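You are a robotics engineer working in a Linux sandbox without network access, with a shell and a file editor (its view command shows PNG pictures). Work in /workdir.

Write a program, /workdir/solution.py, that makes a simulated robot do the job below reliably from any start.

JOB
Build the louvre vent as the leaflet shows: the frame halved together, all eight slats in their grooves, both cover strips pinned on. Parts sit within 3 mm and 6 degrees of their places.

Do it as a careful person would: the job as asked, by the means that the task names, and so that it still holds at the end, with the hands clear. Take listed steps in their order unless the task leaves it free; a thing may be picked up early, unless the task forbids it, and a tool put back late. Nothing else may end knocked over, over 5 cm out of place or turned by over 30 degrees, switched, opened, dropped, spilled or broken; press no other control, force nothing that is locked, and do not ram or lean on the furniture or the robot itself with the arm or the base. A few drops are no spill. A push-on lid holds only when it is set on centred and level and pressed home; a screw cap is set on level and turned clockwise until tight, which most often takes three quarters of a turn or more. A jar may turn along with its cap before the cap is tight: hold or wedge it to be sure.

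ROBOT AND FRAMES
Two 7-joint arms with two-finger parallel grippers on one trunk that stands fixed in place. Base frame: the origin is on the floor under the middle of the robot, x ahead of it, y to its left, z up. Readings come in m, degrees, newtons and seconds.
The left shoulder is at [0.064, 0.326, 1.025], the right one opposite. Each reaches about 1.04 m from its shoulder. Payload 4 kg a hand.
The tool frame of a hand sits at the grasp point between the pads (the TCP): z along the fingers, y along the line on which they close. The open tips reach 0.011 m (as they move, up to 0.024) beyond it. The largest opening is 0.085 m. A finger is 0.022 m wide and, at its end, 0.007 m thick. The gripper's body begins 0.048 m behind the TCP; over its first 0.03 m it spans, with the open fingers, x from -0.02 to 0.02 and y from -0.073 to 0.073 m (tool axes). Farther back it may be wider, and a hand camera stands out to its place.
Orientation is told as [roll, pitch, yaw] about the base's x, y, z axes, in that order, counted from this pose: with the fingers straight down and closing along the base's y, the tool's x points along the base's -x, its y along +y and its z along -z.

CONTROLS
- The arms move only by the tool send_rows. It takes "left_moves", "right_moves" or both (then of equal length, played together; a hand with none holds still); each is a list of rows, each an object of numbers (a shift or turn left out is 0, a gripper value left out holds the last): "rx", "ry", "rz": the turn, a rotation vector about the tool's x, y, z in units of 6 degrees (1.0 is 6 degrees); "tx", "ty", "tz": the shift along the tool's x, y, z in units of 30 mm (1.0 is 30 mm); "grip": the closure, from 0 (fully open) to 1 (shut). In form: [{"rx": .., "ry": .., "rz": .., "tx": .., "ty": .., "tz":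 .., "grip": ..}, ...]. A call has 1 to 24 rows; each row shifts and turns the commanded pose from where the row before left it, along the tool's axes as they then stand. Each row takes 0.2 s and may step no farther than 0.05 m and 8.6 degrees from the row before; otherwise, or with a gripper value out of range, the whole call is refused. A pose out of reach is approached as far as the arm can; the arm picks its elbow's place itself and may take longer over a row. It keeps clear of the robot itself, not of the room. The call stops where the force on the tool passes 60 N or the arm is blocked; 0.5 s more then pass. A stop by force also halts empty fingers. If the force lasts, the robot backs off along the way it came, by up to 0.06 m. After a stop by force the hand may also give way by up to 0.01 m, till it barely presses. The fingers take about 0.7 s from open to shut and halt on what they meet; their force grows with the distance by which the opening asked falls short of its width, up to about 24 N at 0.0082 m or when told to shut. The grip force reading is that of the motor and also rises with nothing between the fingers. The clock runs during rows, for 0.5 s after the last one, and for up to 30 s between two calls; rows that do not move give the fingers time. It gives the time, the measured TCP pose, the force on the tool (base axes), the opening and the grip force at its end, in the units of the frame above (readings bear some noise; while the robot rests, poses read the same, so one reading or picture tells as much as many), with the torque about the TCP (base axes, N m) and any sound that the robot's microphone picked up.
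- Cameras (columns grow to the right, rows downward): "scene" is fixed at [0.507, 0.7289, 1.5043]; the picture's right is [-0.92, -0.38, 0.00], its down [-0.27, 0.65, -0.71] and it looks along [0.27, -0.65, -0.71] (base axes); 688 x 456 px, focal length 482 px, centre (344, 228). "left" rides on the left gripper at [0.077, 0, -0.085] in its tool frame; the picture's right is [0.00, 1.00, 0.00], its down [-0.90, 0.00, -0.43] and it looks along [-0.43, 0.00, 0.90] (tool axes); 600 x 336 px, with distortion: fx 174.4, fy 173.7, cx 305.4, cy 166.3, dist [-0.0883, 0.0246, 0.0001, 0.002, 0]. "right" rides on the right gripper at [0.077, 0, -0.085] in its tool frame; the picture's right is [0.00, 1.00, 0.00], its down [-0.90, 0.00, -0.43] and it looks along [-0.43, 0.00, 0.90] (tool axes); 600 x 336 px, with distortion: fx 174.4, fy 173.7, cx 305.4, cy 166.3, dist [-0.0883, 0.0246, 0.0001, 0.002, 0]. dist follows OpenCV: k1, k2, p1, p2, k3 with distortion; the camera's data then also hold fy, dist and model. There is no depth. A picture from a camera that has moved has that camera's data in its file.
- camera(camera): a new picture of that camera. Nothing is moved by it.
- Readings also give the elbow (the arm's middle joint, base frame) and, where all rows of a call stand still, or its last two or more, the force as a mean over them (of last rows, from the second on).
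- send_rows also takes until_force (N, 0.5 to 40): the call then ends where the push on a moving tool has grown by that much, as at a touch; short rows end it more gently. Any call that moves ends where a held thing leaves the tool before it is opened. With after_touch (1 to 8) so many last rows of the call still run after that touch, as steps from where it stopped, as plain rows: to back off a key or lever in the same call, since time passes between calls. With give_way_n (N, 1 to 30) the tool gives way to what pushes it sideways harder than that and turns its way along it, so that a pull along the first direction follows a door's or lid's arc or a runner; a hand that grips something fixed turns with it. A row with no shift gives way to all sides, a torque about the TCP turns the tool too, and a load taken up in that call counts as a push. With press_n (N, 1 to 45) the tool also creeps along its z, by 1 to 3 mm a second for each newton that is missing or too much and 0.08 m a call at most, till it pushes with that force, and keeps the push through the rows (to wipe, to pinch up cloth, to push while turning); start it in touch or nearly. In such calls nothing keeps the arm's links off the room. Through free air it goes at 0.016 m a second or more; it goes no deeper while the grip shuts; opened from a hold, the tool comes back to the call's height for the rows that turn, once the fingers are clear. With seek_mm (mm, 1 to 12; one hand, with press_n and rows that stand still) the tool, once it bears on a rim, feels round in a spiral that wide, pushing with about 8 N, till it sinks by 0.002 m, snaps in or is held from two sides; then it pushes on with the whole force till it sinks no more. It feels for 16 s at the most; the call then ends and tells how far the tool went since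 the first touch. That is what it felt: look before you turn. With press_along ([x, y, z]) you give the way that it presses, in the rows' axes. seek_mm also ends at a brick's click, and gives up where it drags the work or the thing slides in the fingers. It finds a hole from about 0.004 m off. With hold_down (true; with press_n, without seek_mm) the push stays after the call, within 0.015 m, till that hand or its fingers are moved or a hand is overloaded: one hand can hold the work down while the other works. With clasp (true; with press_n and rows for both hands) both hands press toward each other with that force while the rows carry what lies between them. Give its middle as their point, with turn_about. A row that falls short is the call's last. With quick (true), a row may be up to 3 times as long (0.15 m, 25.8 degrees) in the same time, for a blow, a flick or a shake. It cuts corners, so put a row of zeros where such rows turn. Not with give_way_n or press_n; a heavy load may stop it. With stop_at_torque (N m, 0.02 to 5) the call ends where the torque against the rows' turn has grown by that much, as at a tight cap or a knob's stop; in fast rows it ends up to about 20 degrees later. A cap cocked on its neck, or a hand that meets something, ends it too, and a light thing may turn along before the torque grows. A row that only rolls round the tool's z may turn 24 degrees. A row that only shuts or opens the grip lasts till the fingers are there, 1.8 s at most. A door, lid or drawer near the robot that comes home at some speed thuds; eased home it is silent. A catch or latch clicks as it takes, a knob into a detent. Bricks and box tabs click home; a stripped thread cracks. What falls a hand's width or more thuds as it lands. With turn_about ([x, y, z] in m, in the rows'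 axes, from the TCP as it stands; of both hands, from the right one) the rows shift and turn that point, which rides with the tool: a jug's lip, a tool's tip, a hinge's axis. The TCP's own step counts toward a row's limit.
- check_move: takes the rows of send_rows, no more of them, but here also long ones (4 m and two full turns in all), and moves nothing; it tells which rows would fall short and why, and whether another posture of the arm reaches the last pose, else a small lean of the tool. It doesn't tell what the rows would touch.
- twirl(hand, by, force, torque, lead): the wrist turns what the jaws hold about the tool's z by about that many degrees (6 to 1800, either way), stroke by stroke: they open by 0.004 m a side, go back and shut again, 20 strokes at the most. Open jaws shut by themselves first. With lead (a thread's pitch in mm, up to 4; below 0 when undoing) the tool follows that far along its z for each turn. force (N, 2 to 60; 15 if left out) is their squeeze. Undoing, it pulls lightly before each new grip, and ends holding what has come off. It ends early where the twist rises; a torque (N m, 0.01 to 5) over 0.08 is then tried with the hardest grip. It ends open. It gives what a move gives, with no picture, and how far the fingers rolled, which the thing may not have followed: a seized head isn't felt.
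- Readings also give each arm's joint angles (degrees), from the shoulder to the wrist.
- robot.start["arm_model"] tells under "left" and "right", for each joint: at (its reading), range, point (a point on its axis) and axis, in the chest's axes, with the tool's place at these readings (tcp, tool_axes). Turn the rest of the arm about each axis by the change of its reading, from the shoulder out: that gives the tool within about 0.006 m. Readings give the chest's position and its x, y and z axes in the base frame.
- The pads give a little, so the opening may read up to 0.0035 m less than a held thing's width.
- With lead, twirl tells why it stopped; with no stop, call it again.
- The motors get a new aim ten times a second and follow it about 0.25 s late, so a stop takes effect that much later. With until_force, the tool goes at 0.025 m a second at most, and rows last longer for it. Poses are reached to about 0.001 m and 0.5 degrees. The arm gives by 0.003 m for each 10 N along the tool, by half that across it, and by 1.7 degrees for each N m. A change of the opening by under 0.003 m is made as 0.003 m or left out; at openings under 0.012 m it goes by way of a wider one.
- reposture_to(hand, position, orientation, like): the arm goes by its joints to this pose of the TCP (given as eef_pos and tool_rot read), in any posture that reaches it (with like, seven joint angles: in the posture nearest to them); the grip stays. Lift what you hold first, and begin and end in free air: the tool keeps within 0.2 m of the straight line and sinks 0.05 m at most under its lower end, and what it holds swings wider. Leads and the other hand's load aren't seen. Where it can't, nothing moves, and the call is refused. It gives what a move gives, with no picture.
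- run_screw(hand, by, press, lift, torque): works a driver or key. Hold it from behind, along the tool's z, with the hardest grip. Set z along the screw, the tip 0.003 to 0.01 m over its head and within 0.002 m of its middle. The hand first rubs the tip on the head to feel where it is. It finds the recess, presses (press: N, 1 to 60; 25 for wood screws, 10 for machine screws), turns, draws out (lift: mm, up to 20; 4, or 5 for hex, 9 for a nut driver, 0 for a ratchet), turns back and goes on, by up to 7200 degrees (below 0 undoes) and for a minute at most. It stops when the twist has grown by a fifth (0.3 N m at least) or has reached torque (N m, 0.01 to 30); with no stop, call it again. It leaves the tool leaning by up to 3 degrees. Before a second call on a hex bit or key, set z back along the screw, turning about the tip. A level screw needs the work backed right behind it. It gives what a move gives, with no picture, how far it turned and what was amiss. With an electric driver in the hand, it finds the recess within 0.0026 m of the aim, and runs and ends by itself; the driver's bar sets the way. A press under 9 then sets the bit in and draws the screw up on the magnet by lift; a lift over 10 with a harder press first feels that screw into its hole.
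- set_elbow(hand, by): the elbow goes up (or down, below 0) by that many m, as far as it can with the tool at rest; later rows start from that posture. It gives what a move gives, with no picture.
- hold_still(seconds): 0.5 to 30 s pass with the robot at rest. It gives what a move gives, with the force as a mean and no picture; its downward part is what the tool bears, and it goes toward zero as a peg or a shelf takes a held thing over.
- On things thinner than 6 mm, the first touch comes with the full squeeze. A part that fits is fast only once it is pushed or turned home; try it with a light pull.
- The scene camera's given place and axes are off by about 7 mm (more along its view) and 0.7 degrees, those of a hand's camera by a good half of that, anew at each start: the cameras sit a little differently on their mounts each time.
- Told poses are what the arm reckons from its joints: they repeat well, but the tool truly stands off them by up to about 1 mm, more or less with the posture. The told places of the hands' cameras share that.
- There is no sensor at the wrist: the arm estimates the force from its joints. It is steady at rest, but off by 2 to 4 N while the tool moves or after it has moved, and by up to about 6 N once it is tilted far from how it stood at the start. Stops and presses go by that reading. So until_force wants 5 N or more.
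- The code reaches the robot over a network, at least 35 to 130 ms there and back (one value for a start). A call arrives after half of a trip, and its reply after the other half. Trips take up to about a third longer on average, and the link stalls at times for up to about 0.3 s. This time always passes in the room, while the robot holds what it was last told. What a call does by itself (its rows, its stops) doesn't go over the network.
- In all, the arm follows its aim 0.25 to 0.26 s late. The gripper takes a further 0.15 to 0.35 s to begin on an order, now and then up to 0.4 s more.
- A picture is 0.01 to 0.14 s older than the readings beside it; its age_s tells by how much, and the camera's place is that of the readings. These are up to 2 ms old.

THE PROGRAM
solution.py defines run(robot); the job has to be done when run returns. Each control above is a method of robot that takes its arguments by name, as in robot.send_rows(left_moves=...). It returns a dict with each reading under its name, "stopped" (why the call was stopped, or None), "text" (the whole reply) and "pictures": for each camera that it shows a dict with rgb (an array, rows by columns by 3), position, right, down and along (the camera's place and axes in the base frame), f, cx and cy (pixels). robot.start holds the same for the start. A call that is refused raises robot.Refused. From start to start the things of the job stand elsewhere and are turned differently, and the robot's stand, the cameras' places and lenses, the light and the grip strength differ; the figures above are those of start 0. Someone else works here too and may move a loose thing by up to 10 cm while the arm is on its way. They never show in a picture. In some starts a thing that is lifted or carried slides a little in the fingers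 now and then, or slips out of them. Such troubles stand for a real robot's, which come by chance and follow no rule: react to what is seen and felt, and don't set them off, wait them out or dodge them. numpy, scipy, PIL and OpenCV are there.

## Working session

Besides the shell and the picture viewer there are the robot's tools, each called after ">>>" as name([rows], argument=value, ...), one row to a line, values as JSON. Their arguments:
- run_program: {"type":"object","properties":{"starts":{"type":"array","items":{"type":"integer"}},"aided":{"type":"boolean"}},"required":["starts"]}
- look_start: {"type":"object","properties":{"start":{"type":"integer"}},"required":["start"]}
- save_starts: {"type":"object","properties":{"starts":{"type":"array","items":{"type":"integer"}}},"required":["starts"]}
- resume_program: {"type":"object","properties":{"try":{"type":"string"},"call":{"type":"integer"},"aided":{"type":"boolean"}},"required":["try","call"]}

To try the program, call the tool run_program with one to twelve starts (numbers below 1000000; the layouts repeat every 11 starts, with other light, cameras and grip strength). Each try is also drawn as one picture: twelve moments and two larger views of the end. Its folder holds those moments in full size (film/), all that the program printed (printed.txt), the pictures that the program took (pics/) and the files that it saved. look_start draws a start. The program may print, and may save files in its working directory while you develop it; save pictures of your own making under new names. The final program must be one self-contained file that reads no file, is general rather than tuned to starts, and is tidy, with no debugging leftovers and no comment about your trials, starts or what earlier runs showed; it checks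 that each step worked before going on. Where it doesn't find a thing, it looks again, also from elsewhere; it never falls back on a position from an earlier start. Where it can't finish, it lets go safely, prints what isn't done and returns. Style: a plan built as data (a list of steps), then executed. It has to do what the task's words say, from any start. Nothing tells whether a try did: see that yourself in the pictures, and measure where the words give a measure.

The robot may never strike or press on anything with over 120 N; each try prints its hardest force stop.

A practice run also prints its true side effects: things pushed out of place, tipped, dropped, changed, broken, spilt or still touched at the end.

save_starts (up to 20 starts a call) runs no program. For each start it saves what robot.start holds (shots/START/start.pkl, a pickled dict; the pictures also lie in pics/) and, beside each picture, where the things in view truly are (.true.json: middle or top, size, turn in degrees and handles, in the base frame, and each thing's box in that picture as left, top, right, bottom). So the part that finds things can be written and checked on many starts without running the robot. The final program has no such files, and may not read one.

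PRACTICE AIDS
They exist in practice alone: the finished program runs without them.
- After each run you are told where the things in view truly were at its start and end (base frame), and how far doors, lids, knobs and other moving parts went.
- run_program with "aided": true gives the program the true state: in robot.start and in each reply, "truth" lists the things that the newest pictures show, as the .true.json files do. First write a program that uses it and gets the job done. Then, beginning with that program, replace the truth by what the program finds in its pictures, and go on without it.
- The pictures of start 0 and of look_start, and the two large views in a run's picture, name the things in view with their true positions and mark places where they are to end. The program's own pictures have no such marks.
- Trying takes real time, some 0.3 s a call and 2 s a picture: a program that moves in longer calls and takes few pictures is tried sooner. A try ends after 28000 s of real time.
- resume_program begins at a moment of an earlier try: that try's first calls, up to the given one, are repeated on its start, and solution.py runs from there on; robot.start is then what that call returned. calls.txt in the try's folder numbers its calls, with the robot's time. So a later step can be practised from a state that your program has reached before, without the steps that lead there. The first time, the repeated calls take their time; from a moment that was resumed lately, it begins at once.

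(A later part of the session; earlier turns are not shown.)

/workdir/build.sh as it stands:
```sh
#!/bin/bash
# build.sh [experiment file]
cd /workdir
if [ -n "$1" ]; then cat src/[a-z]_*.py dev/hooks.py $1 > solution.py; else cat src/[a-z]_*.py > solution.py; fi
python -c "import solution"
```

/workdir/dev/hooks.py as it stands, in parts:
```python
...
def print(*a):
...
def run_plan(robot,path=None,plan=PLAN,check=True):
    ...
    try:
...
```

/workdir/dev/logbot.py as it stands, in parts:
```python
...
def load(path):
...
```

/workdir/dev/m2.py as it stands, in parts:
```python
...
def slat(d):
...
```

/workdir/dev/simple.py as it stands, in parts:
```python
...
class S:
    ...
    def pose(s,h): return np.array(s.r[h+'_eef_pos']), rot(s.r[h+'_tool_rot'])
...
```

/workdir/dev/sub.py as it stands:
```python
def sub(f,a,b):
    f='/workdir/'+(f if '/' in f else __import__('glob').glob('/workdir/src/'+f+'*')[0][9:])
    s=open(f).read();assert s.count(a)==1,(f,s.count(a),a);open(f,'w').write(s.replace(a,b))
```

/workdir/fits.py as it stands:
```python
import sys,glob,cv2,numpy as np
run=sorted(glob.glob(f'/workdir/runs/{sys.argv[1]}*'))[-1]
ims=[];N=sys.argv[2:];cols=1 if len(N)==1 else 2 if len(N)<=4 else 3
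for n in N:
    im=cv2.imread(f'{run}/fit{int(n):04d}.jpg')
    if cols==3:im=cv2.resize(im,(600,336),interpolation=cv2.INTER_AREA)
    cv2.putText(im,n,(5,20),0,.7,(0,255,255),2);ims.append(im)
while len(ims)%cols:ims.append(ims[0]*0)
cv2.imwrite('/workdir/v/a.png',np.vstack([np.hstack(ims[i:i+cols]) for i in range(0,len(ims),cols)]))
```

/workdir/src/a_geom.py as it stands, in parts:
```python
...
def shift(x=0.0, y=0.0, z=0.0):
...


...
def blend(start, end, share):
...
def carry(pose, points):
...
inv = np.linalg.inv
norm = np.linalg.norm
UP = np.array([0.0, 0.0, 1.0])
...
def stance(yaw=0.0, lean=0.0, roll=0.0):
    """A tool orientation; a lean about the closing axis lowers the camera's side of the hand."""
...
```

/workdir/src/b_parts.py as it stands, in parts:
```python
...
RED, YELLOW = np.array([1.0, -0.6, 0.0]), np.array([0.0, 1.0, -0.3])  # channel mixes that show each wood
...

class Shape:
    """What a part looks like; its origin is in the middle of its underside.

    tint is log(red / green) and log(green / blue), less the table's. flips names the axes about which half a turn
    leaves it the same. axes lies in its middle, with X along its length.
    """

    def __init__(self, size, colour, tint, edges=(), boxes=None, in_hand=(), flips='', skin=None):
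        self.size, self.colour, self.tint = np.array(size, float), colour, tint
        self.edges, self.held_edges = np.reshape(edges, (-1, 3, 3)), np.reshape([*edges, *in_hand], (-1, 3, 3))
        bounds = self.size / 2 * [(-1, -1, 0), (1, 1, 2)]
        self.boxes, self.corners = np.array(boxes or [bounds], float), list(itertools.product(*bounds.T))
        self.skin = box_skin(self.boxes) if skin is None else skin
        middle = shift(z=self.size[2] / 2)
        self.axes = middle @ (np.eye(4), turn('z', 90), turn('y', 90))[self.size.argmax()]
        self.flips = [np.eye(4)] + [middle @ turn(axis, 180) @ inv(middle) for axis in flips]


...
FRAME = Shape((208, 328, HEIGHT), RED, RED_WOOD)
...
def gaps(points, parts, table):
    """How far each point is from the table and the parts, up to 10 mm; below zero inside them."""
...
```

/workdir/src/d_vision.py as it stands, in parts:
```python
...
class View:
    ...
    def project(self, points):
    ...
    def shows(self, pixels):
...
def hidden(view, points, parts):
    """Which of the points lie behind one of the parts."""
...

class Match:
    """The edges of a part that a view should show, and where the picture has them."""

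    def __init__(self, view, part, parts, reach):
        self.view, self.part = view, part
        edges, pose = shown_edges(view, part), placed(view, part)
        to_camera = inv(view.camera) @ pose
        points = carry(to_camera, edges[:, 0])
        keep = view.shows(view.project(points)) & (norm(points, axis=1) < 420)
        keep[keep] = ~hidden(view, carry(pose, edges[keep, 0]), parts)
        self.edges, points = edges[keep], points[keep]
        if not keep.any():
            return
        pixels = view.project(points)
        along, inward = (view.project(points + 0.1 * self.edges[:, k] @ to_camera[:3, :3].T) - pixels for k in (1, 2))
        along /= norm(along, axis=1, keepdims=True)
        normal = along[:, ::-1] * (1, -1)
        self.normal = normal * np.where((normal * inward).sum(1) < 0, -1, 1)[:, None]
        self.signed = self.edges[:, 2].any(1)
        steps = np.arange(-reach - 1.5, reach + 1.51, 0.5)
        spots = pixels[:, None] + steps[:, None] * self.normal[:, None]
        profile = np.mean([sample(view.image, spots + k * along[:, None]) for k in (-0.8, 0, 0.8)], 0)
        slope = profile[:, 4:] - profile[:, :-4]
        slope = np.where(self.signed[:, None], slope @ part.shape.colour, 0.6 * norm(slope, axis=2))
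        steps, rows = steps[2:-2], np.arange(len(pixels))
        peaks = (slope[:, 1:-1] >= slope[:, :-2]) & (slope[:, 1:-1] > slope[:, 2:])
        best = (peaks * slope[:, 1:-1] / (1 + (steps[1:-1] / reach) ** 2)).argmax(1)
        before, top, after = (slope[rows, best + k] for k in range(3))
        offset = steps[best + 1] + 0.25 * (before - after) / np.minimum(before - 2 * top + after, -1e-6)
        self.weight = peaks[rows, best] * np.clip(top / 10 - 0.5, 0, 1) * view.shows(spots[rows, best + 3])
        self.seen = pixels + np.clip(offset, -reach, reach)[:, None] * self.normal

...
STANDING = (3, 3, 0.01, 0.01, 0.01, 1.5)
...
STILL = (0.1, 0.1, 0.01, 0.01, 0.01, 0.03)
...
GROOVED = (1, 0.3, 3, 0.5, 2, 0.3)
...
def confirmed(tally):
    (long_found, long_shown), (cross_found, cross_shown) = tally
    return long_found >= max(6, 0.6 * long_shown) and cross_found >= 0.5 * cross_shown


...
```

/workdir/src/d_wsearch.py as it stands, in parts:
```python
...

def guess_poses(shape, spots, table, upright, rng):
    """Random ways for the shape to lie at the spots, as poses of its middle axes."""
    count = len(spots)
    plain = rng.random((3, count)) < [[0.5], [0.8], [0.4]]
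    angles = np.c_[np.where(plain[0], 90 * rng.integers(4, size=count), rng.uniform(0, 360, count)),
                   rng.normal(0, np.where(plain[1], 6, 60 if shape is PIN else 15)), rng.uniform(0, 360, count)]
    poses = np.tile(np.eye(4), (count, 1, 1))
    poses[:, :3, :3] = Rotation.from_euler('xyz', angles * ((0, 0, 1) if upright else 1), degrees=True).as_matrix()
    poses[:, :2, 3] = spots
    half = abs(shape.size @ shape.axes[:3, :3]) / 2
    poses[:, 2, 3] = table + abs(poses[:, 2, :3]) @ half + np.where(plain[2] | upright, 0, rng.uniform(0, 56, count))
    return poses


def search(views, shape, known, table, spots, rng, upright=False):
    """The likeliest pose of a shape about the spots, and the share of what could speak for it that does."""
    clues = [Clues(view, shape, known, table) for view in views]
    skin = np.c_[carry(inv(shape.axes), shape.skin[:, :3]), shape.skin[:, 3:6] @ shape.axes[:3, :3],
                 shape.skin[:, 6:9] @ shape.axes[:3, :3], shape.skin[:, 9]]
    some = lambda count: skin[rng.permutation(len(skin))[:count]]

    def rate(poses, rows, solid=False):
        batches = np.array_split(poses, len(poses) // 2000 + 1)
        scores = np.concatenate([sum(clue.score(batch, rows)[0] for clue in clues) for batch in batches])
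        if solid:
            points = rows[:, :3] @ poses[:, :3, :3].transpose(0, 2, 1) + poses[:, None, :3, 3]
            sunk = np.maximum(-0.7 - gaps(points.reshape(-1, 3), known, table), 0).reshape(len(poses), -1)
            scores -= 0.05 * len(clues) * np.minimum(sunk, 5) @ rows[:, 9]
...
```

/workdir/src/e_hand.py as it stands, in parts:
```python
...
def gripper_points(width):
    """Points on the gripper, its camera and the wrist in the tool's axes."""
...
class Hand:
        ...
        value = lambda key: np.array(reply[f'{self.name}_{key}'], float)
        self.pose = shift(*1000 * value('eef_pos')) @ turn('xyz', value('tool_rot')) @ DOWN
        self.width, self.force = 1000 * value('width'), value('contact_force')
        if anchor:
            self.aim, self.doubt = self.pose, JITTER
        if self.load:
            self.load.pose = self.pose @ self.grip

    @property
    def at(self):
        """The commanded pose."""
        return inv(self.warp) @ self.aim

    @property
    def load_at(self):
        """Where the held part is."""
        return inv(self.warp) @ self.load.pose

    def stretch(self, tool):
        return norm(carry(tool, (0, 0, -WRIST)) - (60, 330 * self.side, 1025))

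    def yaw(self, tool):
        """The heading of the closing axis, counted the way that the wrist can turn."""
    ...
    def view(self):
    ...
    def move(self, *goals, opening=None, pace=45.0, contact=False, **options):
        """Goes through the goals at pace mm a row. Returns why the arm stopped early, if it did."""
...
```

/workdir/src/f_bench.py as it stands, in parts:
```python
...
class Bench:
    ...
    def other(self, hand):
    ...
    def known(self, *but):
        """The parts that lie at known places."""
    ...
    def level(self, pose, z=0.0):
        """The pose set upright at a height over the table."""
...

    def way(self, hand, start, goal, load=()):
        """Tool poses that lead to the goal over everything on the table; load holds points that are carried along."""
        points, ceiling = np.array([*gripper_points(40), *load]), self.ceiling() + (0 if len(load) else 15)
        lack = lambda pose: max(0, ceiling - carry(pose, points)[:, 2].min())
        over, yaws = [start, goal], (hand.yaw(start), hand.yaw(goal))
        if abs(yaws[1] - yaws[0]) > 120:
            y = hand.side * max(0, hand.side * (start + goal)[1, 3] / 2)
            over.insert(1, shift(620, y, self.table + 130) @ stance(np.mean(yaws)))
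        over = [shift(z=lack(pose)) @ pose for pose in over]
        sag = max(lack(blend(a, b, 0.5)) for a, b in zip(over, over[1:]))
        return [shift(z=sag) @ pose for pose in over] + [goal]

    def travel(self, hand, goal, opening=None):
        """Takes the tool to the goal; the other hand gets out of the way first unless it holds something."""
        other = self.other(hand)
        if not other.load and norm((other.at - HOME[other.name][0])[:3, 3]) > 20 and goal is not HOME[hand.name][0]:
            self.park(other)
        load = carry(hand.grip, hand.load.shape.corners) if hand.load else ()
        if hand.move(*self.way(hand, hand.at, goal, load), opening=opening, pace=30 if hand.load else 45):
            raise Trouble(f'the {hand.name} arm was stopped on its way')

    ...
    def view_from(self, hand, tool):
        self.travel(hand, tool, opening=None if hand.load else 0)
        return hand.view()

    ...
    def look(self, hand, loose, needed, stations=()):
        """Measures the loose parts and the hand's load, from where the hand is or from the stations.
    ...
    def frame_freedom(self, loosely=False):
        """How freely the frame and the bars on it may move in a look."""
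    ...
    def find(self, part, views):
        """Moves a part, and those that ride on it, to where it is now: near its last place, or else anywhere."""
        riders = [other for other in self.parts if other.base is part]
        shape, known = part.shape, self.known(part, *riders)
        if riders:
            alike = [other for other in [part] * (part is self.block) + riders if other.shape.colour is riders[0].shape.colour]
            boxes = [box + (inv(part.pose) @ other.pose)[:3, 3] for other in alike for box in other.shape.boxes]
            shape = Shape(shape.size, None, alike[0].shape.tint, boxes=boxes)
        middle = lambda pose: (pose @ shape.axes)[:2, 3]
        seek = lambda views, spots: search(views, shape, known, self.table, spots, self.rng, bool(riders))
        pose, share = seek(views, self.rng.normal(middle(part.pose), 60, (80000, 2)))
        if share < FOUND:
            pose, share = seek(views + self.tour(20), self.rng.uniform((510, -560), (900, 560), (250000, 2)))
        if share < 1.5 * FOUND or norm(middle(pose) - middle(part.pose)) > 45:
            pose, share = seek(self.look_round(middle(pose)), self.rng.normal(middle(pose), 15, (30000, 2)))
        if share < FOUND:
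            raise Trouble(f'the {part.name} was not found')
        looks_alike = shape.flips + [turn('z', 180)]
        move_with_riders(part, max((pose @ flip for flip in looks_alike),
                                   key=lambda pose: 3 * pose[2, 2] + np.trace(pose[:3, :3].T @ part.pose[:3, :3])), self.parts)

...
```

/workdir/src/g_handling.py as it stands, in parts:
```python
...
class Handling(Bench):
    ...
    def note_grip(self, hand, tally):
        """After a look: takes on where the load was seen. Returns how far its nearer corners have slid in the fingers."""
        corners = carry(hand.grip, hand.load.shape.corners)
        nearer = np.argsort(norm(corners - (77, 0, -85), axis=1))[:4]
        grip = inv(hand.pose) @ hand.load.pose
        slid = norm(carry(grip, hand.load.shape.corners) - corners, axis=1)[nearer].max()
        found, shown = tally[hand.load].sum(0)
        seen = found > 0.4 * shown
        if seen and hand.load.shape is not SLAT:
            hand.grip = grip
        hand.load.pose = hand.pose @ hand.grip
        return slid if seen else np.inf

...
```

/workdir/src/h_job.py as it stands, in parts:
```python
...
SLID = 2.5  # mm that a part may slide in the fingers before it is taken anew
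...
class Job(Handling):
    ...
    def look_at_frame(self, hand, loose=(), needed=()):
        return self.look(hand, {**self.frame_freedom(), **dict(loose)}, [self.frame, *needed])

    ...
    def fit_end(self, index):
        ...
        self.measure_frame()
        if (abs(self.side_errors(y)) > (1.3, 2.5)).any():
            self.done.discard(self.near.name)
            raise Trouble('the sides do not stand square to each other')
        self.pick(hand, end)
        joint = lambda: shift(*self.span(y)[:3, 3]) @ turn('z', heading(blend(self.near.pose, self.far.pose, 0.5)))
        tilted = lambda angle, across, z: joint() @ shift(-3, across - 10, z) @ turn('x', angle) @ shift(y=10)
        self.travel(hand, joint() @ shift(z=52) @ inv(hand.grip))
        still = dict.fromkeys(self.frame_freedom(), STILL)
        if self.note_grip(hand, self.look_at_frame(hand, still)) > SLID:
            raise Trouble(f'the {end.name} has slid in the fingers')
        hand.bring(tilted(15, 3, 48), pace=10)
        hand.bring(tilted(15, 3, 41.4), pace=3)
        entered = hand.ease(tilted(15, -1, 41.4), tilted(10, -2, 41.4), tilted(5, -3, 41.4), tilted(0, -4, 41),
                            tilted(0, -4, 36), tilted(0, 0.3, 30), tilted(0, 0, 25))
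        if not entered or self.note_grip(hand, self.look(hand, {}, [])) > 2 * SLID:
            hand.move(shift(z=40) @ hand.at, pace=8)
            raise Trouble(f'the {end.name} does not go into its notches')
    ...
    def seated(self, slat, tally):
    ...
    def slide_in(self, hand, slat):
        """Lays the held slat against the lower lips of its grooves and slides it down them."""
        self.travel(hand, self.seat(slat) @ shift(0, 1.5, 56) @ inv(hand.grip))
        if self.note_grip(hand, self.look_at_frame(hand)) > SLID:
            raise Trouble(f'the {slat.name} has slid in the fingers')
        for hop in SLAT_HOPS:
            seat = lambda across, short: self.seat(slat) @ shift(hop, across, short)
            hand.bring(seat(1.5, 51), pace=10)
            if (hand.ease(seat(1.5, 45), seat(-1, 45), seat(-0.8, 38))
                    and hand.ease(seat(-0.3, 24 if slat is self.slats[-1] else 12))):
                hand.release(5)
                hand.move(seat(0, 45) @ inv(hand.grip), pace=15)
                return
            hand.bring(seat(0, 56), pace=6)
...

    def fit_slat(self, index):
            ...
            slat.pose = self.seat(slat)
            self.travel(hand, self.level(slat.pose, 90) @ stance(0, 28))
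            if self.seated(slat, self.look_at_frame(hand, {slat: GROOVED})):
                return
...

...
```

View /workdir/runs/024_start3/film.png

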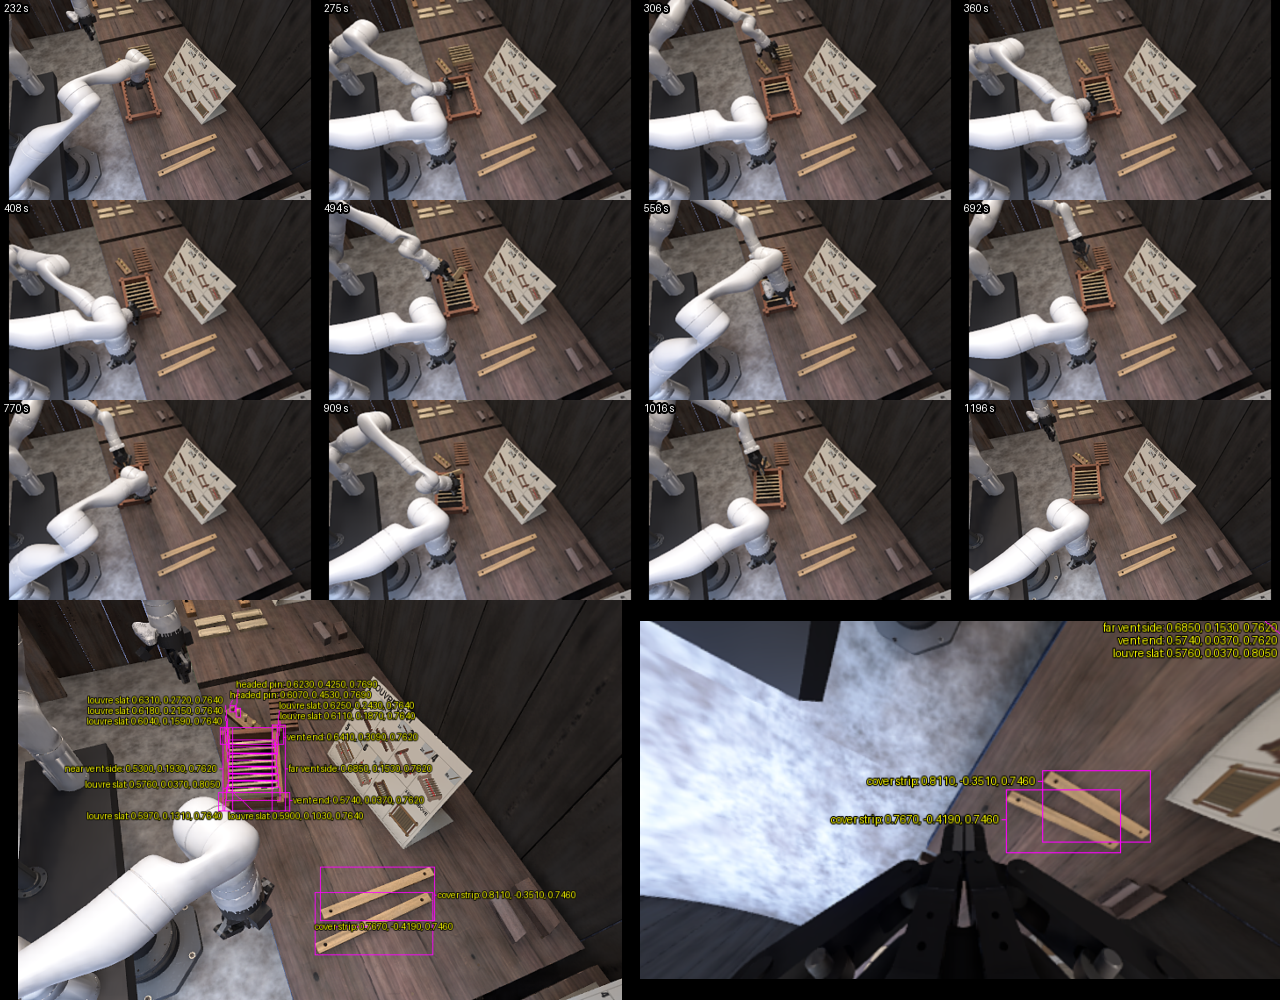

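```bash
cd /workdir && python fits.py 024 260 267 320 208; awk -F'[][]' '$2>=267 && $2<=278' runs/024_start3/dev.txt | cut -c1-200; awk -F'[][]' '$2>=296 && $2<=306' runs/024_start3/dev.txt | cut -c1-200
```

```text
[267] fit left 1 warp [ 0.25  0.29 -0.22  0.07  0.03  0.13] ((6, 4, 2.5, 2),)
[267]        frame  [-0.16 -0.02  0.    0.    0.    0.14] [[0, 0], [0, 0]]  
[267]        far side  [-0.2   0.99 -0.    0.    0.    0.13] [[91, 100], [23, 51]] missed TRUE [ 0.8 -2.3  0.2]
[267]        near side  [-0.16 -0.22  0.    0.    0.    0.14] [[112, 135], [37, 78]] missed TRUE [ 0.1 -0.4  0.1]
[267]        end 1  [-0.41 -0.32  0.    0.    0.    0.21] [[52, 82], [6, 22]] missed TRUE [0.3 1.4 0.1]
[267]        end 2  [ 0.29 -0.02 -0.    0.    0.    0.11] [[10, 42], [11, 11]] missed TRUE [-0.4 -0.5  0.1]
[267]        slat 8 HELD [ 0.    0.56 -1.01 -0.    0.   -0.  ] [[2, 2], [3, 3]] missed TRUE [ 1.1 -0.   0.7]
[267] fit left 1 warp [ 0.25  0.29 -0.21  0.07  0.03  0.13] ((14, 10, 6, 4, 2.5, 2),)
[267]        frame  [-0.17 -0.01  0.    0.    0.    0.14] [[0, 0], [0, 0]]  
[267]        far side  [-0.2   1.   -0.    0.    0.    0.13] [[91, 100], [23, 51]] missed TRUE [ 0.8 -2.3  0.2]
[267]        near side  [-0.17 -0.21  0.    0.    0.    0.14] [[112, 135], [37, 78]] missed TRUE [ 0.1 -0.4  0.1]
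[267]        end 1  [-0.41 -0.31  0.    0.    0.    0.21] [[52, 82], [6, 22]] missed TRUE [0.3 1.4 0.1]
[267]        end 2  [ 0.28 -0.01 -0.    0.    0.    0.11] [[10, 42], [11, 11]] missed TRUE [-0.3 -0.5  0.1]
[267]        slat 8 HELD [ 0.    0.57 -1.01 -0.    0.   -0.  ] [[2, 2], [3, 3]] missed TRUE [ 1.1 -0.   0.7]
[267] PRINT slat 8: the frame is not where it was
[268]   move left [635.8  37.1 891.8] err [-0.14 -0.49 -0.92] F [ 0.6 -1.4  0.4] w 8.0 st 543 
[270]   move left [573.6  -8.1 855.6] err [-0.51 -0.49 -0.62] F [ 1.  -1.6 -0.3] w 8.0 st 708 
[272]   move left [665.5 124.5 864. ] err [ 0.03 -0.2  -0.7 ] F [-0.5  1.   1. ] w 8.0 st 530 
[274]   move left [638.9  41.4 893.6] err [-0.33 -0.27  0.44] F [ 0.5 -1.2  0.3] w 8.0 st 696 
[276]   move left [642.3 148.5 844.6] err [ 2.72 -3.54  8.57] F [ 0.4 -1.7 13.9] w 8.0 st 544 
[277] fit left 5 warp [ 0. -0.  0. -0.  0. -0.] ()
[277] SEARCH 5 80000 share 0.17 [652.1   44.79 761.87] tilt 0 7s 
[278]   move right [ 664.1 -135.6  950.7] err [ 0.24 -0.23  0.35] F [-2.2  1.6 -1.8] w 0.0 st 617 
[296] SEARCH 14 250000 share 0.11 [650.42  89.51 761.87] tilt 0 34s 
[297]   move left [627.3  94.5 891.7] err [0.11 0.54 0.07] F [ 1.6 -0.6  0.2] w 8.0 st 487 
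[299]   move left [632.8  27.3 865.4] err [ 0.04 -0.3  -1.01] F [ 1.2 -2.   0.8] w 8.0 st 710 
[301]   move left [675.3 164.8 867.4] err [ 0.22  0.04 -0.43] F [-0.6  0.3 -0.9] w 8.0 st 568 
[303]   move left [621.7  69.5 888.5] err [-0.24 -0.28 -0.67] F [ 1.6 -2.5 -0.5] w 8.0 st 665 
[305]   move left [645.5 192.7 844.3] err [ 0.39  0.1  -0.85] F [ 0.1 -0.2  0.5] w 8.0 st 564 
[306] fit left 5 warp [-0.  0.  0. -0. -0. -0.] ()
[306] SEARCH 5 30000 share 0.21 [646.13  69.69 761.87] tilt 0 5s 
```

View /workdir/v/a.png

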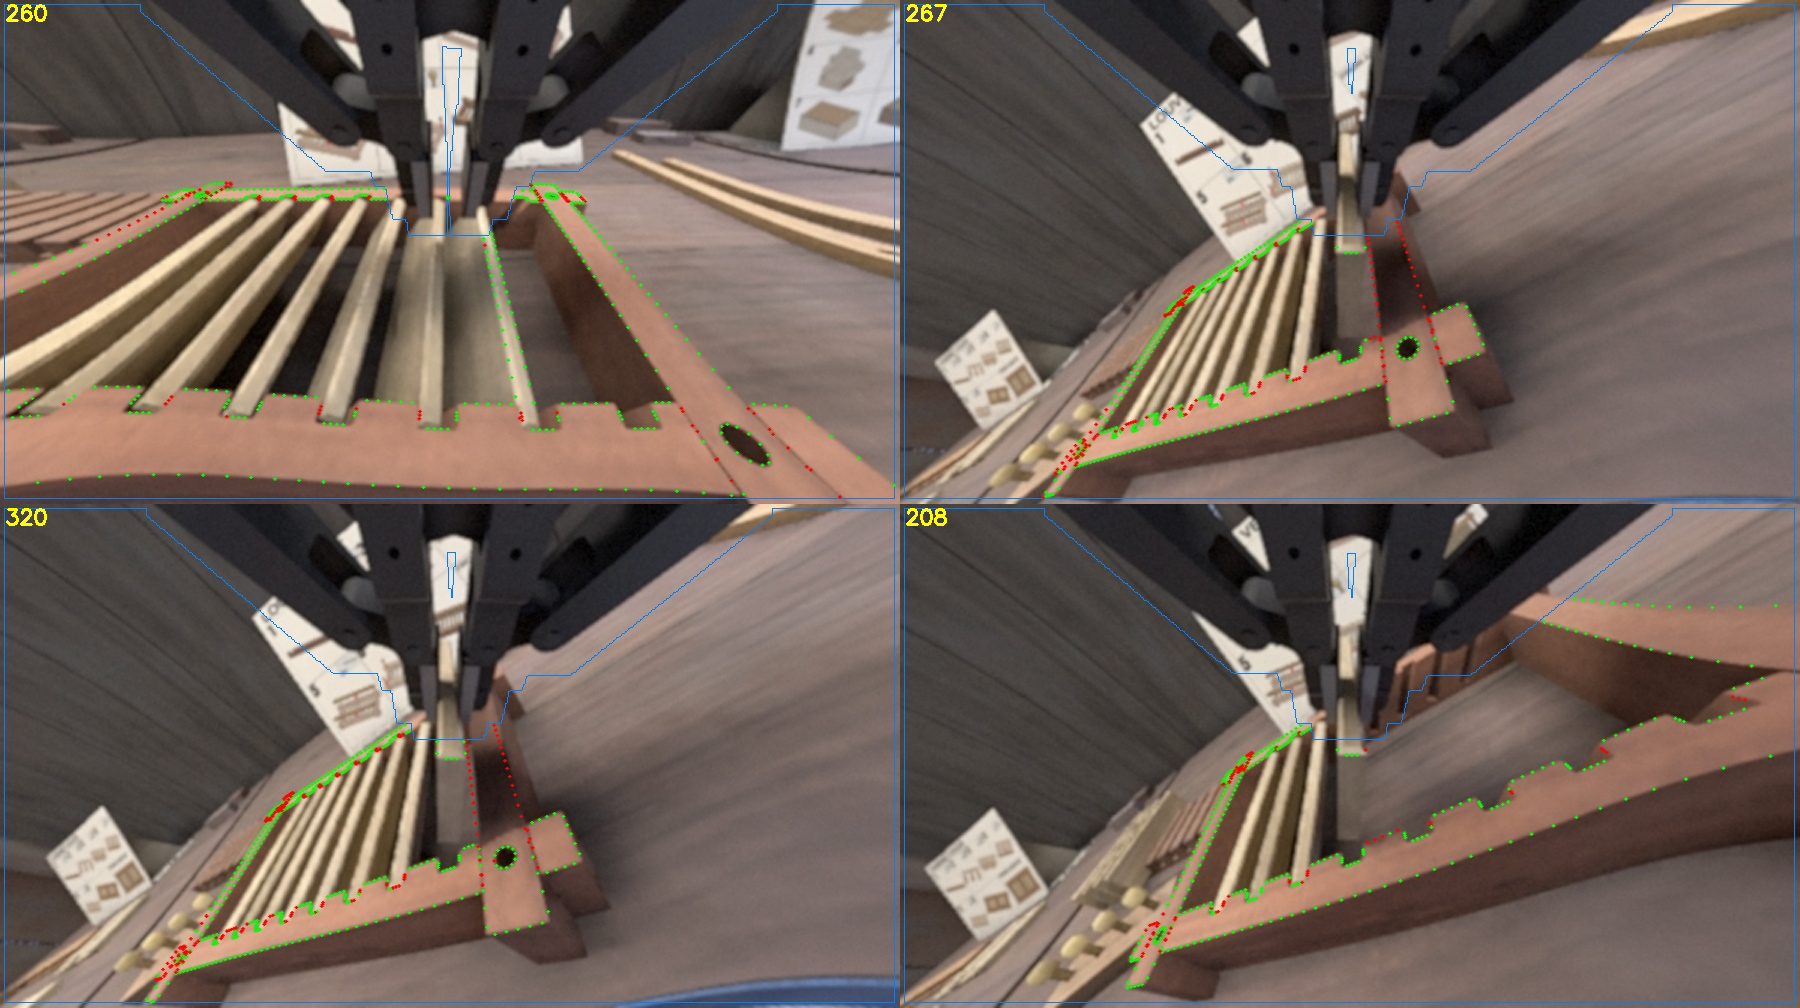

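```bash
cd /workdir && python - <<'E'
import sys;sys.path.insert(0,'dev')
from sub import sub
sub('d_v','''        keep = view.shows(view.project(points)) & (norm(points, axis=1) < 420)
        keep[keep] = ~hidden(view, carry(pose, edges[keep, 0]), parts)
        self.edges, points = edges[keep], points[keep]
        if not keep.any():
            return
        pixels = view.project(points)
        along, inward = (view.project(points + 0.1 * self.edges[:, k] @ to_camera[:3, :3].T) - pixels for k in (1, 2))
        along /= norm(along, axis=1, keepdims=True)
        normal = along[:, ::-1] * (1, -1)
        self.normal = normal * np.where((normal * inward).sum(1) < 0, -1, 1)[:, None]
        self.signed = self.edges[:, 2].any(1)
''','''        pixels = view.project(points)
        along, inward = (view.project(points + edges[:, k] @ to_camera[:3, :3].T) - pixels for k in (1, 2))
        length, signed = norm(along, axis=1) + 1e-9, edges[:, 2].any(1)
        along /= length[:, None]
        normal = along[:, ::-1] * (1, -1)
        breadth = np.where(signed, (normal * inward).sum(1), 1)
        keep = view.shows(pixels) & (norm(points, axis=1) < 420) & (np.minimum(length, abs(breadth)) > COARSEST)
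        keep[keep] = ~hidden(view, carry(pose, edges[keep, 0]), parts)
        self.edges, self.signed, pixels, along = edges[keep], signed[keep], pixels[keep], along[keep]
        if not keep.any():
            return
        self.normal = (normal * np.sign(breadth)[:, None])[keep]
''')
sub('d_v','''class Match:''','''COARSEST = 0.33  # pixels to a mm; where a face shows smaller than this, its edges run together


class Match:''')
sub('d_v','''cross_found >= 0.5 * cross_shown''','''cross_found >= 0.45 * cross_shown''')
sub('b_','''class Shape:''','''def moved_skin(pose, skin):
    return np.c_[carry(pose, skin[:, :3]), skin[:, 3:6] @ pose[:3, :3].T, skin[:, 6:9] @ pose[:3, :3].T, skin[:, 9]]


class Shape:''')
sub('d_w','''    skin = np.c_[carry(inv(shape.axes), shape.skin[:, :3]), shape.skin[:, 3:6] @ shape.axes[:3, :3],
                 shape.skin[:, 6:9] @ shape.axes[:3, :3], shape.skin[:, 9]]
''','''    skin = moved_skin(inv(shape.axes), shape.skin)
''')
sub('d_w','''def guess_poses(''','''def laden_shape(base, riders):
    """What a part and those that ride on it show from above."""
    members = [base] * (base.shape is not FRAME) + riders
    skin = np.vstack([moved_skin(part.pose, part.shape.skin) for part in members])
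    skin = skin[(np.maximum(skin[:, 5], skin[:, 8]) > 0.7) & (gaps(skin[:, :3] + 3 * UP, members, 0) > 0)]
    tint = np.mean(list({part.shape.tint for part in members}), 0)
    return Shape(base.shape.size, None, tint, skin=moved_skin(inv(base.pose), skin))


def guess_poses(''')
sub('f_','''        shape, known = part.shape, self.known(part, *riders)
        if riders:
            alike = [other for other in [part] * (part is self.block) + riders if other.shape.colour is riders[0].shape.colour]
            boxes = [box + (inv(part.pose) @ other.pose)[:3, 3] for other in alike for box in other.shape.boxes]
            shape = Shape(shape.size, None, alike[0].shape.tint, boxes=boxes)
''','''        shape, known = laden_shape(part, riders) if riders else part.shape, self.known(part, *riders)
''')
sub('f_','''    def way(self, hand, start, goal, load=()):
        """Tool poses that lead to the goal over everything on the table; load holds points that are carried along."""
        points, ceiling = np.array([*gripper_points(40), *load]), self.ceiling() + (0 if len(load) else 15)
        lack = lambda pose: max(0, ceiling - carry(pose, points)[:, 2].min())
        over, yaws = [start, goal], (hand.yaw(start), hand.yaw(goal))
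        if abs(yaws[1] - yaws[0]) > 120:
            y = hand.side * max(0, hand.side * (start + goal)[1, 3] / 2)
            over.insert(1, shift(620, y, self.table + 130) @ stance(np.mean(yaws)))
        over = [shift(z=lack(pose)) @ pose for pose in over]
        sag = max(lack(blend(a, b, 0.5)) for a, b in zip(over, over[1:]))
        return [shift(z=sag) @ pose for pose in over] + [goal]
''','''    def rise(self, tool, load):
        """How far the tool has to be raised to clear everything on the table; load holds points that it carries."""
        lowest = carry(tool, [*gripper_points(40), *load])[:, 2].min()
        return max(0, self.ceiling() + (0 if len(load) else 15) - lowest)

    def way(self, hand, start, goal, load=()):
        """Tool poses that lead to the goal over everything on the table."""
        over, yaws = [start, goal], (hand.yaw(start), hand.yaw(goal))
        if abs(yaws[1] - yaws[0]) > 120:
            y = hand.side * max(0, hand.side * (start + goal)[1, 3] / 2)
            over.insert(1, shift(620, y, self.table + 130) @ stance(np.mean(yaws)))
        over = [shift(z=self.rise(pose, load)) @ pose for pose in over]
        sag = max(self.rise(blend(a, b, 0.5), load) for a, b in zip(over, over[1:]))
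        return [shift(z=sag) @ pose for pose in over] + [goal]
''')
sub('f_','''        load = carry(hand.grip, hand.load.shape.corners) if hand.load else ()
        if hand.move(*self.way(hand, hand.at, goal, load),''','''        if hand.move(*self.way(hand, hand.at, goal, hand.load_points),''')
sub('f_','''        self.travel(hand, tool, opening=None if hand.load else 0)''','''        self.travel(hand, shift(z=self.rise(tool, hand.load_points)) @ tool, opening=None if hand.load else 0)''')
sub('e_h','''    def stretch(self, tool):''','''    @property
    def load_points(self):
        return carry(self.grip, self.load.shape.corners) if self.load else ()

    def stretch(self, tool):''')
sub('g_','''        corners = carry(hand.grip, hand.load.shape.corners)
        nearer''','''        corners = hand.load_points
        nearer''')
sub('h_','''            self.travel(hand, self.level(slat.pose, 90) @ stance(0, 28))
            if self.seated(slat, self.look_at_frame(hand, {slat: GROOVED})):''','''            station = self.level(slat.pose, 115) @ shift(y=55) @ stance(90, -20)
            if self.seated(slat, self.look(hand, {**self.frame_freedom(), slat: GROOVED}, [self.frame], [station])):''')
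sub('h_','''        return self.look(hand, {**self.frame_freedom(), **dict(loose)}, [self.frame, *needed])''','''        """Looks from where the hand is, which shows the frame's place but not how it is racked."""
        bars = {part: free if part.shape.colour is YELLOW else STILL for part, free in self.frame_freedom().items()}
        return self.look(hand, {**bars, self.frame: STANDING, **dict(loose)}, [self.frame, *needed])''')
sub('h_','''        still = dict.fromkeys(self.frame_freedom(), STILL)
        if self.note_grip(hand, self.look_at_frame(hand, still)) > SLID:''','''        if self.note_grip(hand, self.look_at_frame(hand)) > SLID:''')
E
cat > dev/res.py <<'E'
def run(robot):run_plan(robot,'/workdir/runs/024_start3/state0218.pkl')
E
./build.sh dev/res.py
```

```text
(no output)
```

>>> resume_program(try="024_start3", call=218, aided=true)

```text
start 3: the program ran to its end; ended at 548 s after 122 calls; force stops 0; side effects: none; picture: runs/025_start3/film.png
truly, at the start (base frame, m): far vent side middle [0.775, 0.002, 0.762], turned -91.0 degrees; near vent side middle [0.631, -0.016, 0.762], turned -90.0 degrees; vent end middle [0.732, -0.232, 0.762], turned -86.0 degrees; cover strip middle [0.811, -0.351, 0.746], turned 1.0 degrees; vent end middle [0.739, -0.277, 0.762], turned -89.0 degrees; cover strip middle [0.767, -0.419, 0.746], turned 4.0 degrees; louvre slat middle [0.778, 0.46, 0.769], turned -94.0 degrees; louvre slat middle [0.776, 0.431, 0.769], turned -94.0 degrees; louvre slat middle [0.774, 0.403, 0.769], turned -94.0 degrees; louvre slat middle [0.772, 0.374, 0.769], turned -94.0 degrees; louvre slat middle [0.77, 0.345, 0.769], turned -94.0 degrees; louvre slat middle [0.768, 0.316, 0.769], turned -94.0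 degrees; louvre slat middle [0.766, 0.287, 0.769], turned -94.0 degrees; louvre slat middle [0.764, 0.258, 0.769], turned -94.0 degrees; headed pin middle [0.613, 0.386, 0.769], turned -76.0 degrees; headed pin middle [0.623, 0.349, 0.769], turned -76.0 degrees
truly, at the end (base frame, m): far vent side middle [0.732, 0.035, 0.762], turned -96.0 degrees; near vent side middle [0.572, 0.049, 0.762], turned -96.0 degrees; vent end middle [0.666, 0.181, 0.762], turned -95.0 degrees; cover strip middle [0.811, -0.351, 0.746], turned 1.0 degrees; vent end middle [0.638, -0.098, 0.762], turned -95.0 degrees; cover strip middle [0.767, -0.419, 0.746], turned 4.0 degrees; louvre slat middle [0.642, -0.059, 0.764], turned -95.0 degrees; louvre slat middle [0.645, -0.031, 0.764], turned -95.0 degrees; louvre slat middle [0.649, -0.002, 0.764], turned -95.0 degrees; louvre slat middle [0.65, 0.027, 0.764], turned -95.0 degrees; louvre slat middle [0.653, 0.056, 0.764], turned -95.0 degrees; louvre slat middle [0.657, 0.085, 0.764], turned -95.0 degrees; louvre slat middle [0.66, 0.114, 0.764], turned -95.0 degrees; louvre slat middle [0.662, 0.143, 0.764], turned -95.0 degrees; headed pin middle [0.613, 0.386, 0.769], turned -76.0 degrees; headed pin middle [0.623, 0.349, 0.769], turned -76.0 degrees
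[279] checking the slats: the slat 1 has shifted
[287] checking the slats: the slat 2 has shifted
[295] checking the slats: the slat 5 has shifted
[303] checking the slats: the slat 3 has shifted
[311] checking the slats: the slat 5 has shifted
[319] checking the slats: the slat 3 has shifted
[327] checking the slats: the slat 5 has shifted
[335] checking the slats: the slat 8 has shifted
[340] Not done: checking the slats, squaring the louvre, cover strip 1, cover strip 2, pin 1, pin 2, pin 3, pin 4, last check, withdrawing
```

```bash
cd /workdir && grep -v "  move" runs/025_start3/dev.txt | grep -v "   frame\|   end " | cut -c1-170 | head -100; python - <<'E'
import cv2,numpy as np
r='/workdir/runs/025_start3/'
import glob
print(sorted(glob.glob(r+'fit*'))[:16])
a=cv2.imread(r+'fit0279.jpg');fs=sorted(glob.glob(r+'fit*'))
b=np.vstack([cv2.imread(fs[2]),cv2.imread(fs[11])])
cv2.imwrite('/workdir/v/a.png',np.hstack([b,a]))
E
```

```text
[218] ---- begin slat 5
[220] fit left 1 warp [ 0.01 -0.02  0.01  0.    0.    0.  ] ((6, 4, 2.5, 2),)
[220]        slat 5  [-0.28  0.48 -0.   -0.   -0.   -0.25] [[37, 39], [3, 3]]  TRUE [1.4 0.3 0.6]
[225] fit left 1 warp [ 0.14  0.15 -0.13  0.04 -0.02  0.02] ((6, 4, 2.5, 2),)
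[225]        far side  [-0.63  0.07 -0.   -0.    0.    0.08] [[0, 0], [6, 12]] missed TRUE [ 0.7 -0.4  0.1]
[225]        near side  [-0.55 -0.12  0.   -0.    0.    0.11] [[119, 130], [37, 66]]  TRUE [ 0.  -0.7  0.1]
[225]        slat 5 HELD [ 0.    0.4   0.25 -0.    0.   -0.  ] [[1, 2], [3, 3]] missed TRUE [1.1 0.1 0. ]
[225] NOTE_GRIP 0.5
[227] EASE True
[228] EASE True 5s
[232] fit left 1 warp [-0.01 -0.01 -0.03 -0.12 -0.    0.  ] ((6, 4, 2.5, 2),)
[232]        far side  [ 0.89 -0.71 -0.    0.    0.   -0.07] [[103, 103], [43, 50]]  TRUE [-0.2  0.3  0.1]
[232]        near side  [ 0.68 -0.52  0.    0.   -0.   -0.07] [[106, 106], [33, 50]]  TRUE [-0.6 -0.1  0.1]
[232]        slat 5  [ 0.78 -0.41 -0.38 -0.56  0.03 -0.06] [[47, 47], [0, 0]]  TRUE [-1.  -0.4  0.7]
[232] SEATED True
[232] ==== slat 5
[232] ---- begin slat 6
[234] fit left 1 warp [ 0.02 -0.01  0.    0.    0.    0.  ] ((6, 4, 2.5, 2),)
[234]        slat 6  [-0.07  0.91 -0.   -0.   -0.   -0.08] [[39, 40], [3, 3]]  TRUE [1.2 0.2 0.6]
[239] fit left 1 warp [ 0.36  0.4  -0.31 -0.02  0.06  0.05] ((6, 4, 2.5, 2),)
[239]        far side  [-0.87  0.51 -0.    0.    0.    0.14] [[0, 0], [6, 12]] missed TRUE [ 0.7 -0.2  0.1]
[239]        near side  [-0.86  0.28  0.    0.    0.    0.15] [[120, 135], [44, 66]]  TRUE [ 0.2 -0.4  0.1]
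[239]        slat 6 HELD [ 0.    0.51 -0.63 -0.   -0.   -0.  ] [[1, 2], [3, 3]] missed TRUE [0.7 0.4 1. ]
[239] NOTE_GRIP 0.8
[241] EASE True
[242] EASE True
[246] fit left 1 warp [-0.01  0.   -0.03 -0.07  0.03  0.  ] ((6, 4, 2.5, 2),)
[246]        far side  [ 0.69 -0.38 -0.    0.    0.   -0.21] [[97, 97], [31, 49]]  TRUE [-0.   0.2  0.1]
[246]        near side  [ 0.58  0.19  0.    0.   -0.   -0.21] [[100, 100], [33, 49]]  TRUE [-0.4 -0.6  0.1]
[246]        slat 6  [ 0.51 -0.02 -0.54 -0.4  -0.06 -0.16] [[46, 46], [0, 0]]  TRUE [ 1.2 -0.5  0.7]
[246] SEATED True
[246] ==== slat 6
[246] ---- begin slat 7
[248] fit left 1 warp [ 0.01 -0.    0.01  0.    0.    0.  ] ((6, 4, 2.5, 2),)
[248]        slat 7  [ 0.28  0.77 -0.   -0.    0.   -0.24] [[33, 39], [3, 3]]  TRUE [ 1.3 -0.7  0.6]
[253] fit left 1 warp [ 0.32  0.37 -0.28 -0.02  0.06  0.05] ((6, 4, 2.5, 2),)
[253]        far side  [-0.5   0.35 -0.   -0.    0.    0.22] [[0, 0], [6, 12]] missed TRUE [ 0.5 -0.2  0.1]
[253]        near side  [-0.57 -0.16  0.    0.   -0.    0.21] [[117, 135], [37, 63]]  TRUE [ 0.2 -0.5  0.1]
[253]        slat 7 HELD [ 0.    0.41 -1.17 -0.   -0.   -0.  ] [[1, 2], [3, 3]] missed TRUE [1.3 0.3 1.5]
[253] NOTE_GRIP 1.2
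[255] EASE True
[256] EASE True
[260] fit left 1 warp [-0.01 -0.02  0.13 -0.07  0.03  0.  ] ((6, 4, 2.5, 2),)
[260]        far side  [ 0.82 -0.29 -0.    0.    0.   -0.19] [[83, 83], [35, 48]]  TRUE [-0.4  0.1  0.1]
[260]        near side  [ 0.66 -0.09  0.    0.   -0.   -0.2 ] [[86, 86], [27, 48]]  TRUE [-0.4 -0.4  0.1]
[260]        slat 7  [ 0.54 -0.2  -0.58 -0.57  0.02 -0.15] [[47, 47], [0, 0]]  TRUE [-0.1 -0.6  0.9]
[260] SEATED True
[260] ==== slat 7
[260] ---- begin slat 8
[262] fit left 1 warp [ 0.02 -0.01  0.01  0.    0.    0.  ] ((6, 4, 2.5, 2),)
[262]        slat 8  [ 0.05  1.07 -0.   -0.   -0.   -0.18] [[37, 39], [3, 3]]  TRUE [ 1.5 -0.6  0.6]
[267] fit left 1 warp [ 0.36  0.41 -0.32  0.01  0.06  0.09] ((6, 4, 2.5, 2),)
[267]        far side  [-1.02  0.43 -0.    0.    0.    0.25] [[0, 0], [6, 12]] missed TRUE [ 0.7 -0.3  0.1]
[267]        near side  [-1.05 -0.24  0.   -0.    0.    0.24] [[116, 135], [34, 57]]  TRUE [ 0.6 -0.1  0.1]
[267]        slat 8 HELD [ 0.    0.43 -0.07 -0.    0.   -0.  ] [[2, 2], [3, 3]] missed TRUE [0.5 0.4 1. ]
[267] NOTE_GRIP 0.4
[269] EASE True
[270] EASE True
[274] fit left 1 warp [-0.01 -0.06  0.41 -0.05  0.    0.  ] ((6, 4, 2.5, 2),)
[274]        far side  [ 0.67 -0.75 -0.    0.    0.   -0.1 ] [[71, 71], [27, 42]]  TRUE [-0.   0.5  0.2]
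[274]        near side  [ 0.63 -0.85 -0.    0.   -0.   -0.1 ] [[74, 74], [26, 42]]  TRUE [ 0.1 -0.3  0.1]
[274]        slat 8  [ 0.49 -0.72 -0.17 -0.46 -0.04 -0.1 ] [[46, 46], [0, 0]]  TRUE [-0.  -0.1  0.5]
[274] SEATED True
[274] ==== slat 8
[274] ---- begin checking the slats
[279] fit right 2 warp [ 0.03  0.19 -0.43 -0.02  0.03  0.  ] ((6, 4, 2.5, 2),)
[279]        far side  [ 0.16 -0.12  0.    0.   -0.    0.02] [[174, 174], [65, 93]]  TRUE [-0.2  0.6  0.1]
[279]        near side  [ 0.06 -0.34 -0.    0.   -0.   -0.03] [[173, 173], [51, 93]]  TRUE [0.  0.1 0.1]
[279]        slat 1  [-0.42  0.09 -1.6  -0.22  1.57  0.28] [[47, 47], [0, 0]]  TRUE [-0.2  0.5  1.5]
[279]        slat 2  [-0.31  0.09 -1.39 -0.3   1.18  0.25] [[46, 46], [0, 0]]  TRUE [0.8 0.2 1.3]
[279]        slat 3  [-0.2  -0.13 -1.47  0.07  0.69  0.33] [[89, 92], [0, 0]]  TRUE [0.8 0.2 1.4]
[279]        slat 4  [-0.09 -0.01 -1.25 -0.13  0.18  0.19] [[74, 74], [0, 0]]  TRUE [-0.3 -0.3  1.4]
[279]        slat 5  [ 0.03 -0.06 -0.7   0.22 -0.68  0.24] [[57, 57], [0, 0]]  TRUE [-0.3 -0.3  1.4]
[279]        slat 6  [ 0.14  0.   -0.84  0.05  0.5   0.25] [[46, 46], [0, 0]]  TRUE [ 1.  -0.4  1.5]
[279]        slat 7  [ 0.25  0.04  0.42 -0.15  0.28  0.16] [[47, 47], [0, 0]]  TRUE [-0.2 -0.8  0.5]
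[279]        slat 8  [ 0.36  0.05  0.45 -0.24  0.12  0.17] [[48, 48], [0, 0]]  TRUE [-0.4 -0.2  0.1]
[279] SEATED False
[279] PRINT checking the slats: the slat 1 has shifted
[279] ---- begin slat 1
[282] fit left 1 warp [ 0.   -0.03  0.31  0.01  0.02  0.  ] ((6, 4, 2.5, 2),)
[282]        far side  [ 0.04 -0.31 -0.   -0.    0.   -0.06] [[73, 73], [28, 39]]  TRUE [-0.2  0.9  0.1]
[282]        near side  [-0.05 -0.08  0.   -0.   -0.   -0.06] [[71, 72], [26, 39]]  TRUE [0.1 0.2 0.1]
[282]        slat 1  [ 0.12 -0.06 -1.01 -0.49  0.03 -0.05] [[46, 46], [0, 0]]  TRUE [-0.2  0.1  0.8]
[282] SEATED True
[282] ==== slat 1
[282] ---- begin checking the slats
[287] fit right 2 warp [-0.01  0.14 -0.14 -0.04  0.01 -0.01] ((6, 4, 2.5, 2),)
[287]        far side  [ 0.2   0.46  0.   -0.   -0.    0.02] [[175, 175], [60, 93]]  TRUE [-0.4  0.4  0.1]
[287]        near side  [ 0.26  0.31 -0.   -0.   -0.    0.06] [[173, 173], [57, 93]]  TRUE [-0.2 -0.2  0.1]
[287]        slat 1  [ 0.03  0.25 -0.47 -0.03 -0.23  0.11] [[46, 46], [0, 0]]  TRUE [-0.1 -0.2  1.2]
[287]        slat 2  [ 0.09  0.29 -0.12 -0.23  0.22  0.08] [[47, 47], [0, 0]]  TRUE [ 0.6 -0.   1.4]
[287]        slat 3  [ 0.14  0.23 -0.26 -0.1  -0.29  0.1 ] [[90, 92], [0, 0]]  TRUE [0.7 0.  1.6]
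[287]        slat 4  [ 0.19  0.16 -0.4  -0.07  0.1   0.34] [[68, 74], [0, 0]]  TRUE [-0.5 -0.4  1.7]
[287]        slat 5  [ 0.24  0.18 -1.06  0.16  0.49  0.03] [[55, 56], [0, 0]]  TRUE [-0.7 -0.3  2.4] BIG at [0.65, 0.027, 0.764] yaw -95.0 tilt 35
[287]        slat 6  [0.3  0.21 0.27 0.09 0.04 0.08] [[36, 46], [0, 0]]  TRUE [ 0.7 -0.4  1.1]
[287]        slat 7  [ 0.35  0.3   0.55 -0.28 -0.22  0.09] [[48, 48], [0, 0]]  TRUE [-0.4 -1.1 -0.1]
[287]        slat 8  [ 0.4   0.29  0.2  -0.31  0.14  0.08] [[47, 48], [0, 0]]  TRUE [-0.8 -0.5 -0.2]
[287] SEATED True
[287] SEATED False
[287] PRINT checking the slats: the slat 2 has shifted
['/workdir/runs/025_start3/fit0220.jpg', '/workdir/runs/025_start3/fit0225.jpg', '/workdir/runs/025_start3/fit0232.jpg', '/workdir/runs/025_start3/fit0234.jpg', '/workdir/runs/025_start3/fit0239.jpg', '/workdir/runs/025_start3/fit0246.jpg', '/workdir/runs/025_start3/fit0248.jpg', '/workdir/runs/025_start3/fit0253.jpg', '/workdir/runs/025_start3/fit0260.jpg', '/workdir/runs/025_start3/fit0262.jpg', '/workdir/runs/025_start3/fit0267.jpg', '/workdir/runs/025_start3/fit0274.jpg', '/workdir/runs/025_start3/fit0279.jpg', '/workdir/runs/025_start3/fit0282.jpg', '/workdir/runs/025_start3/fit0287.jpg', '/workdir/runs/025_start3/fit0290.jpg']
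```

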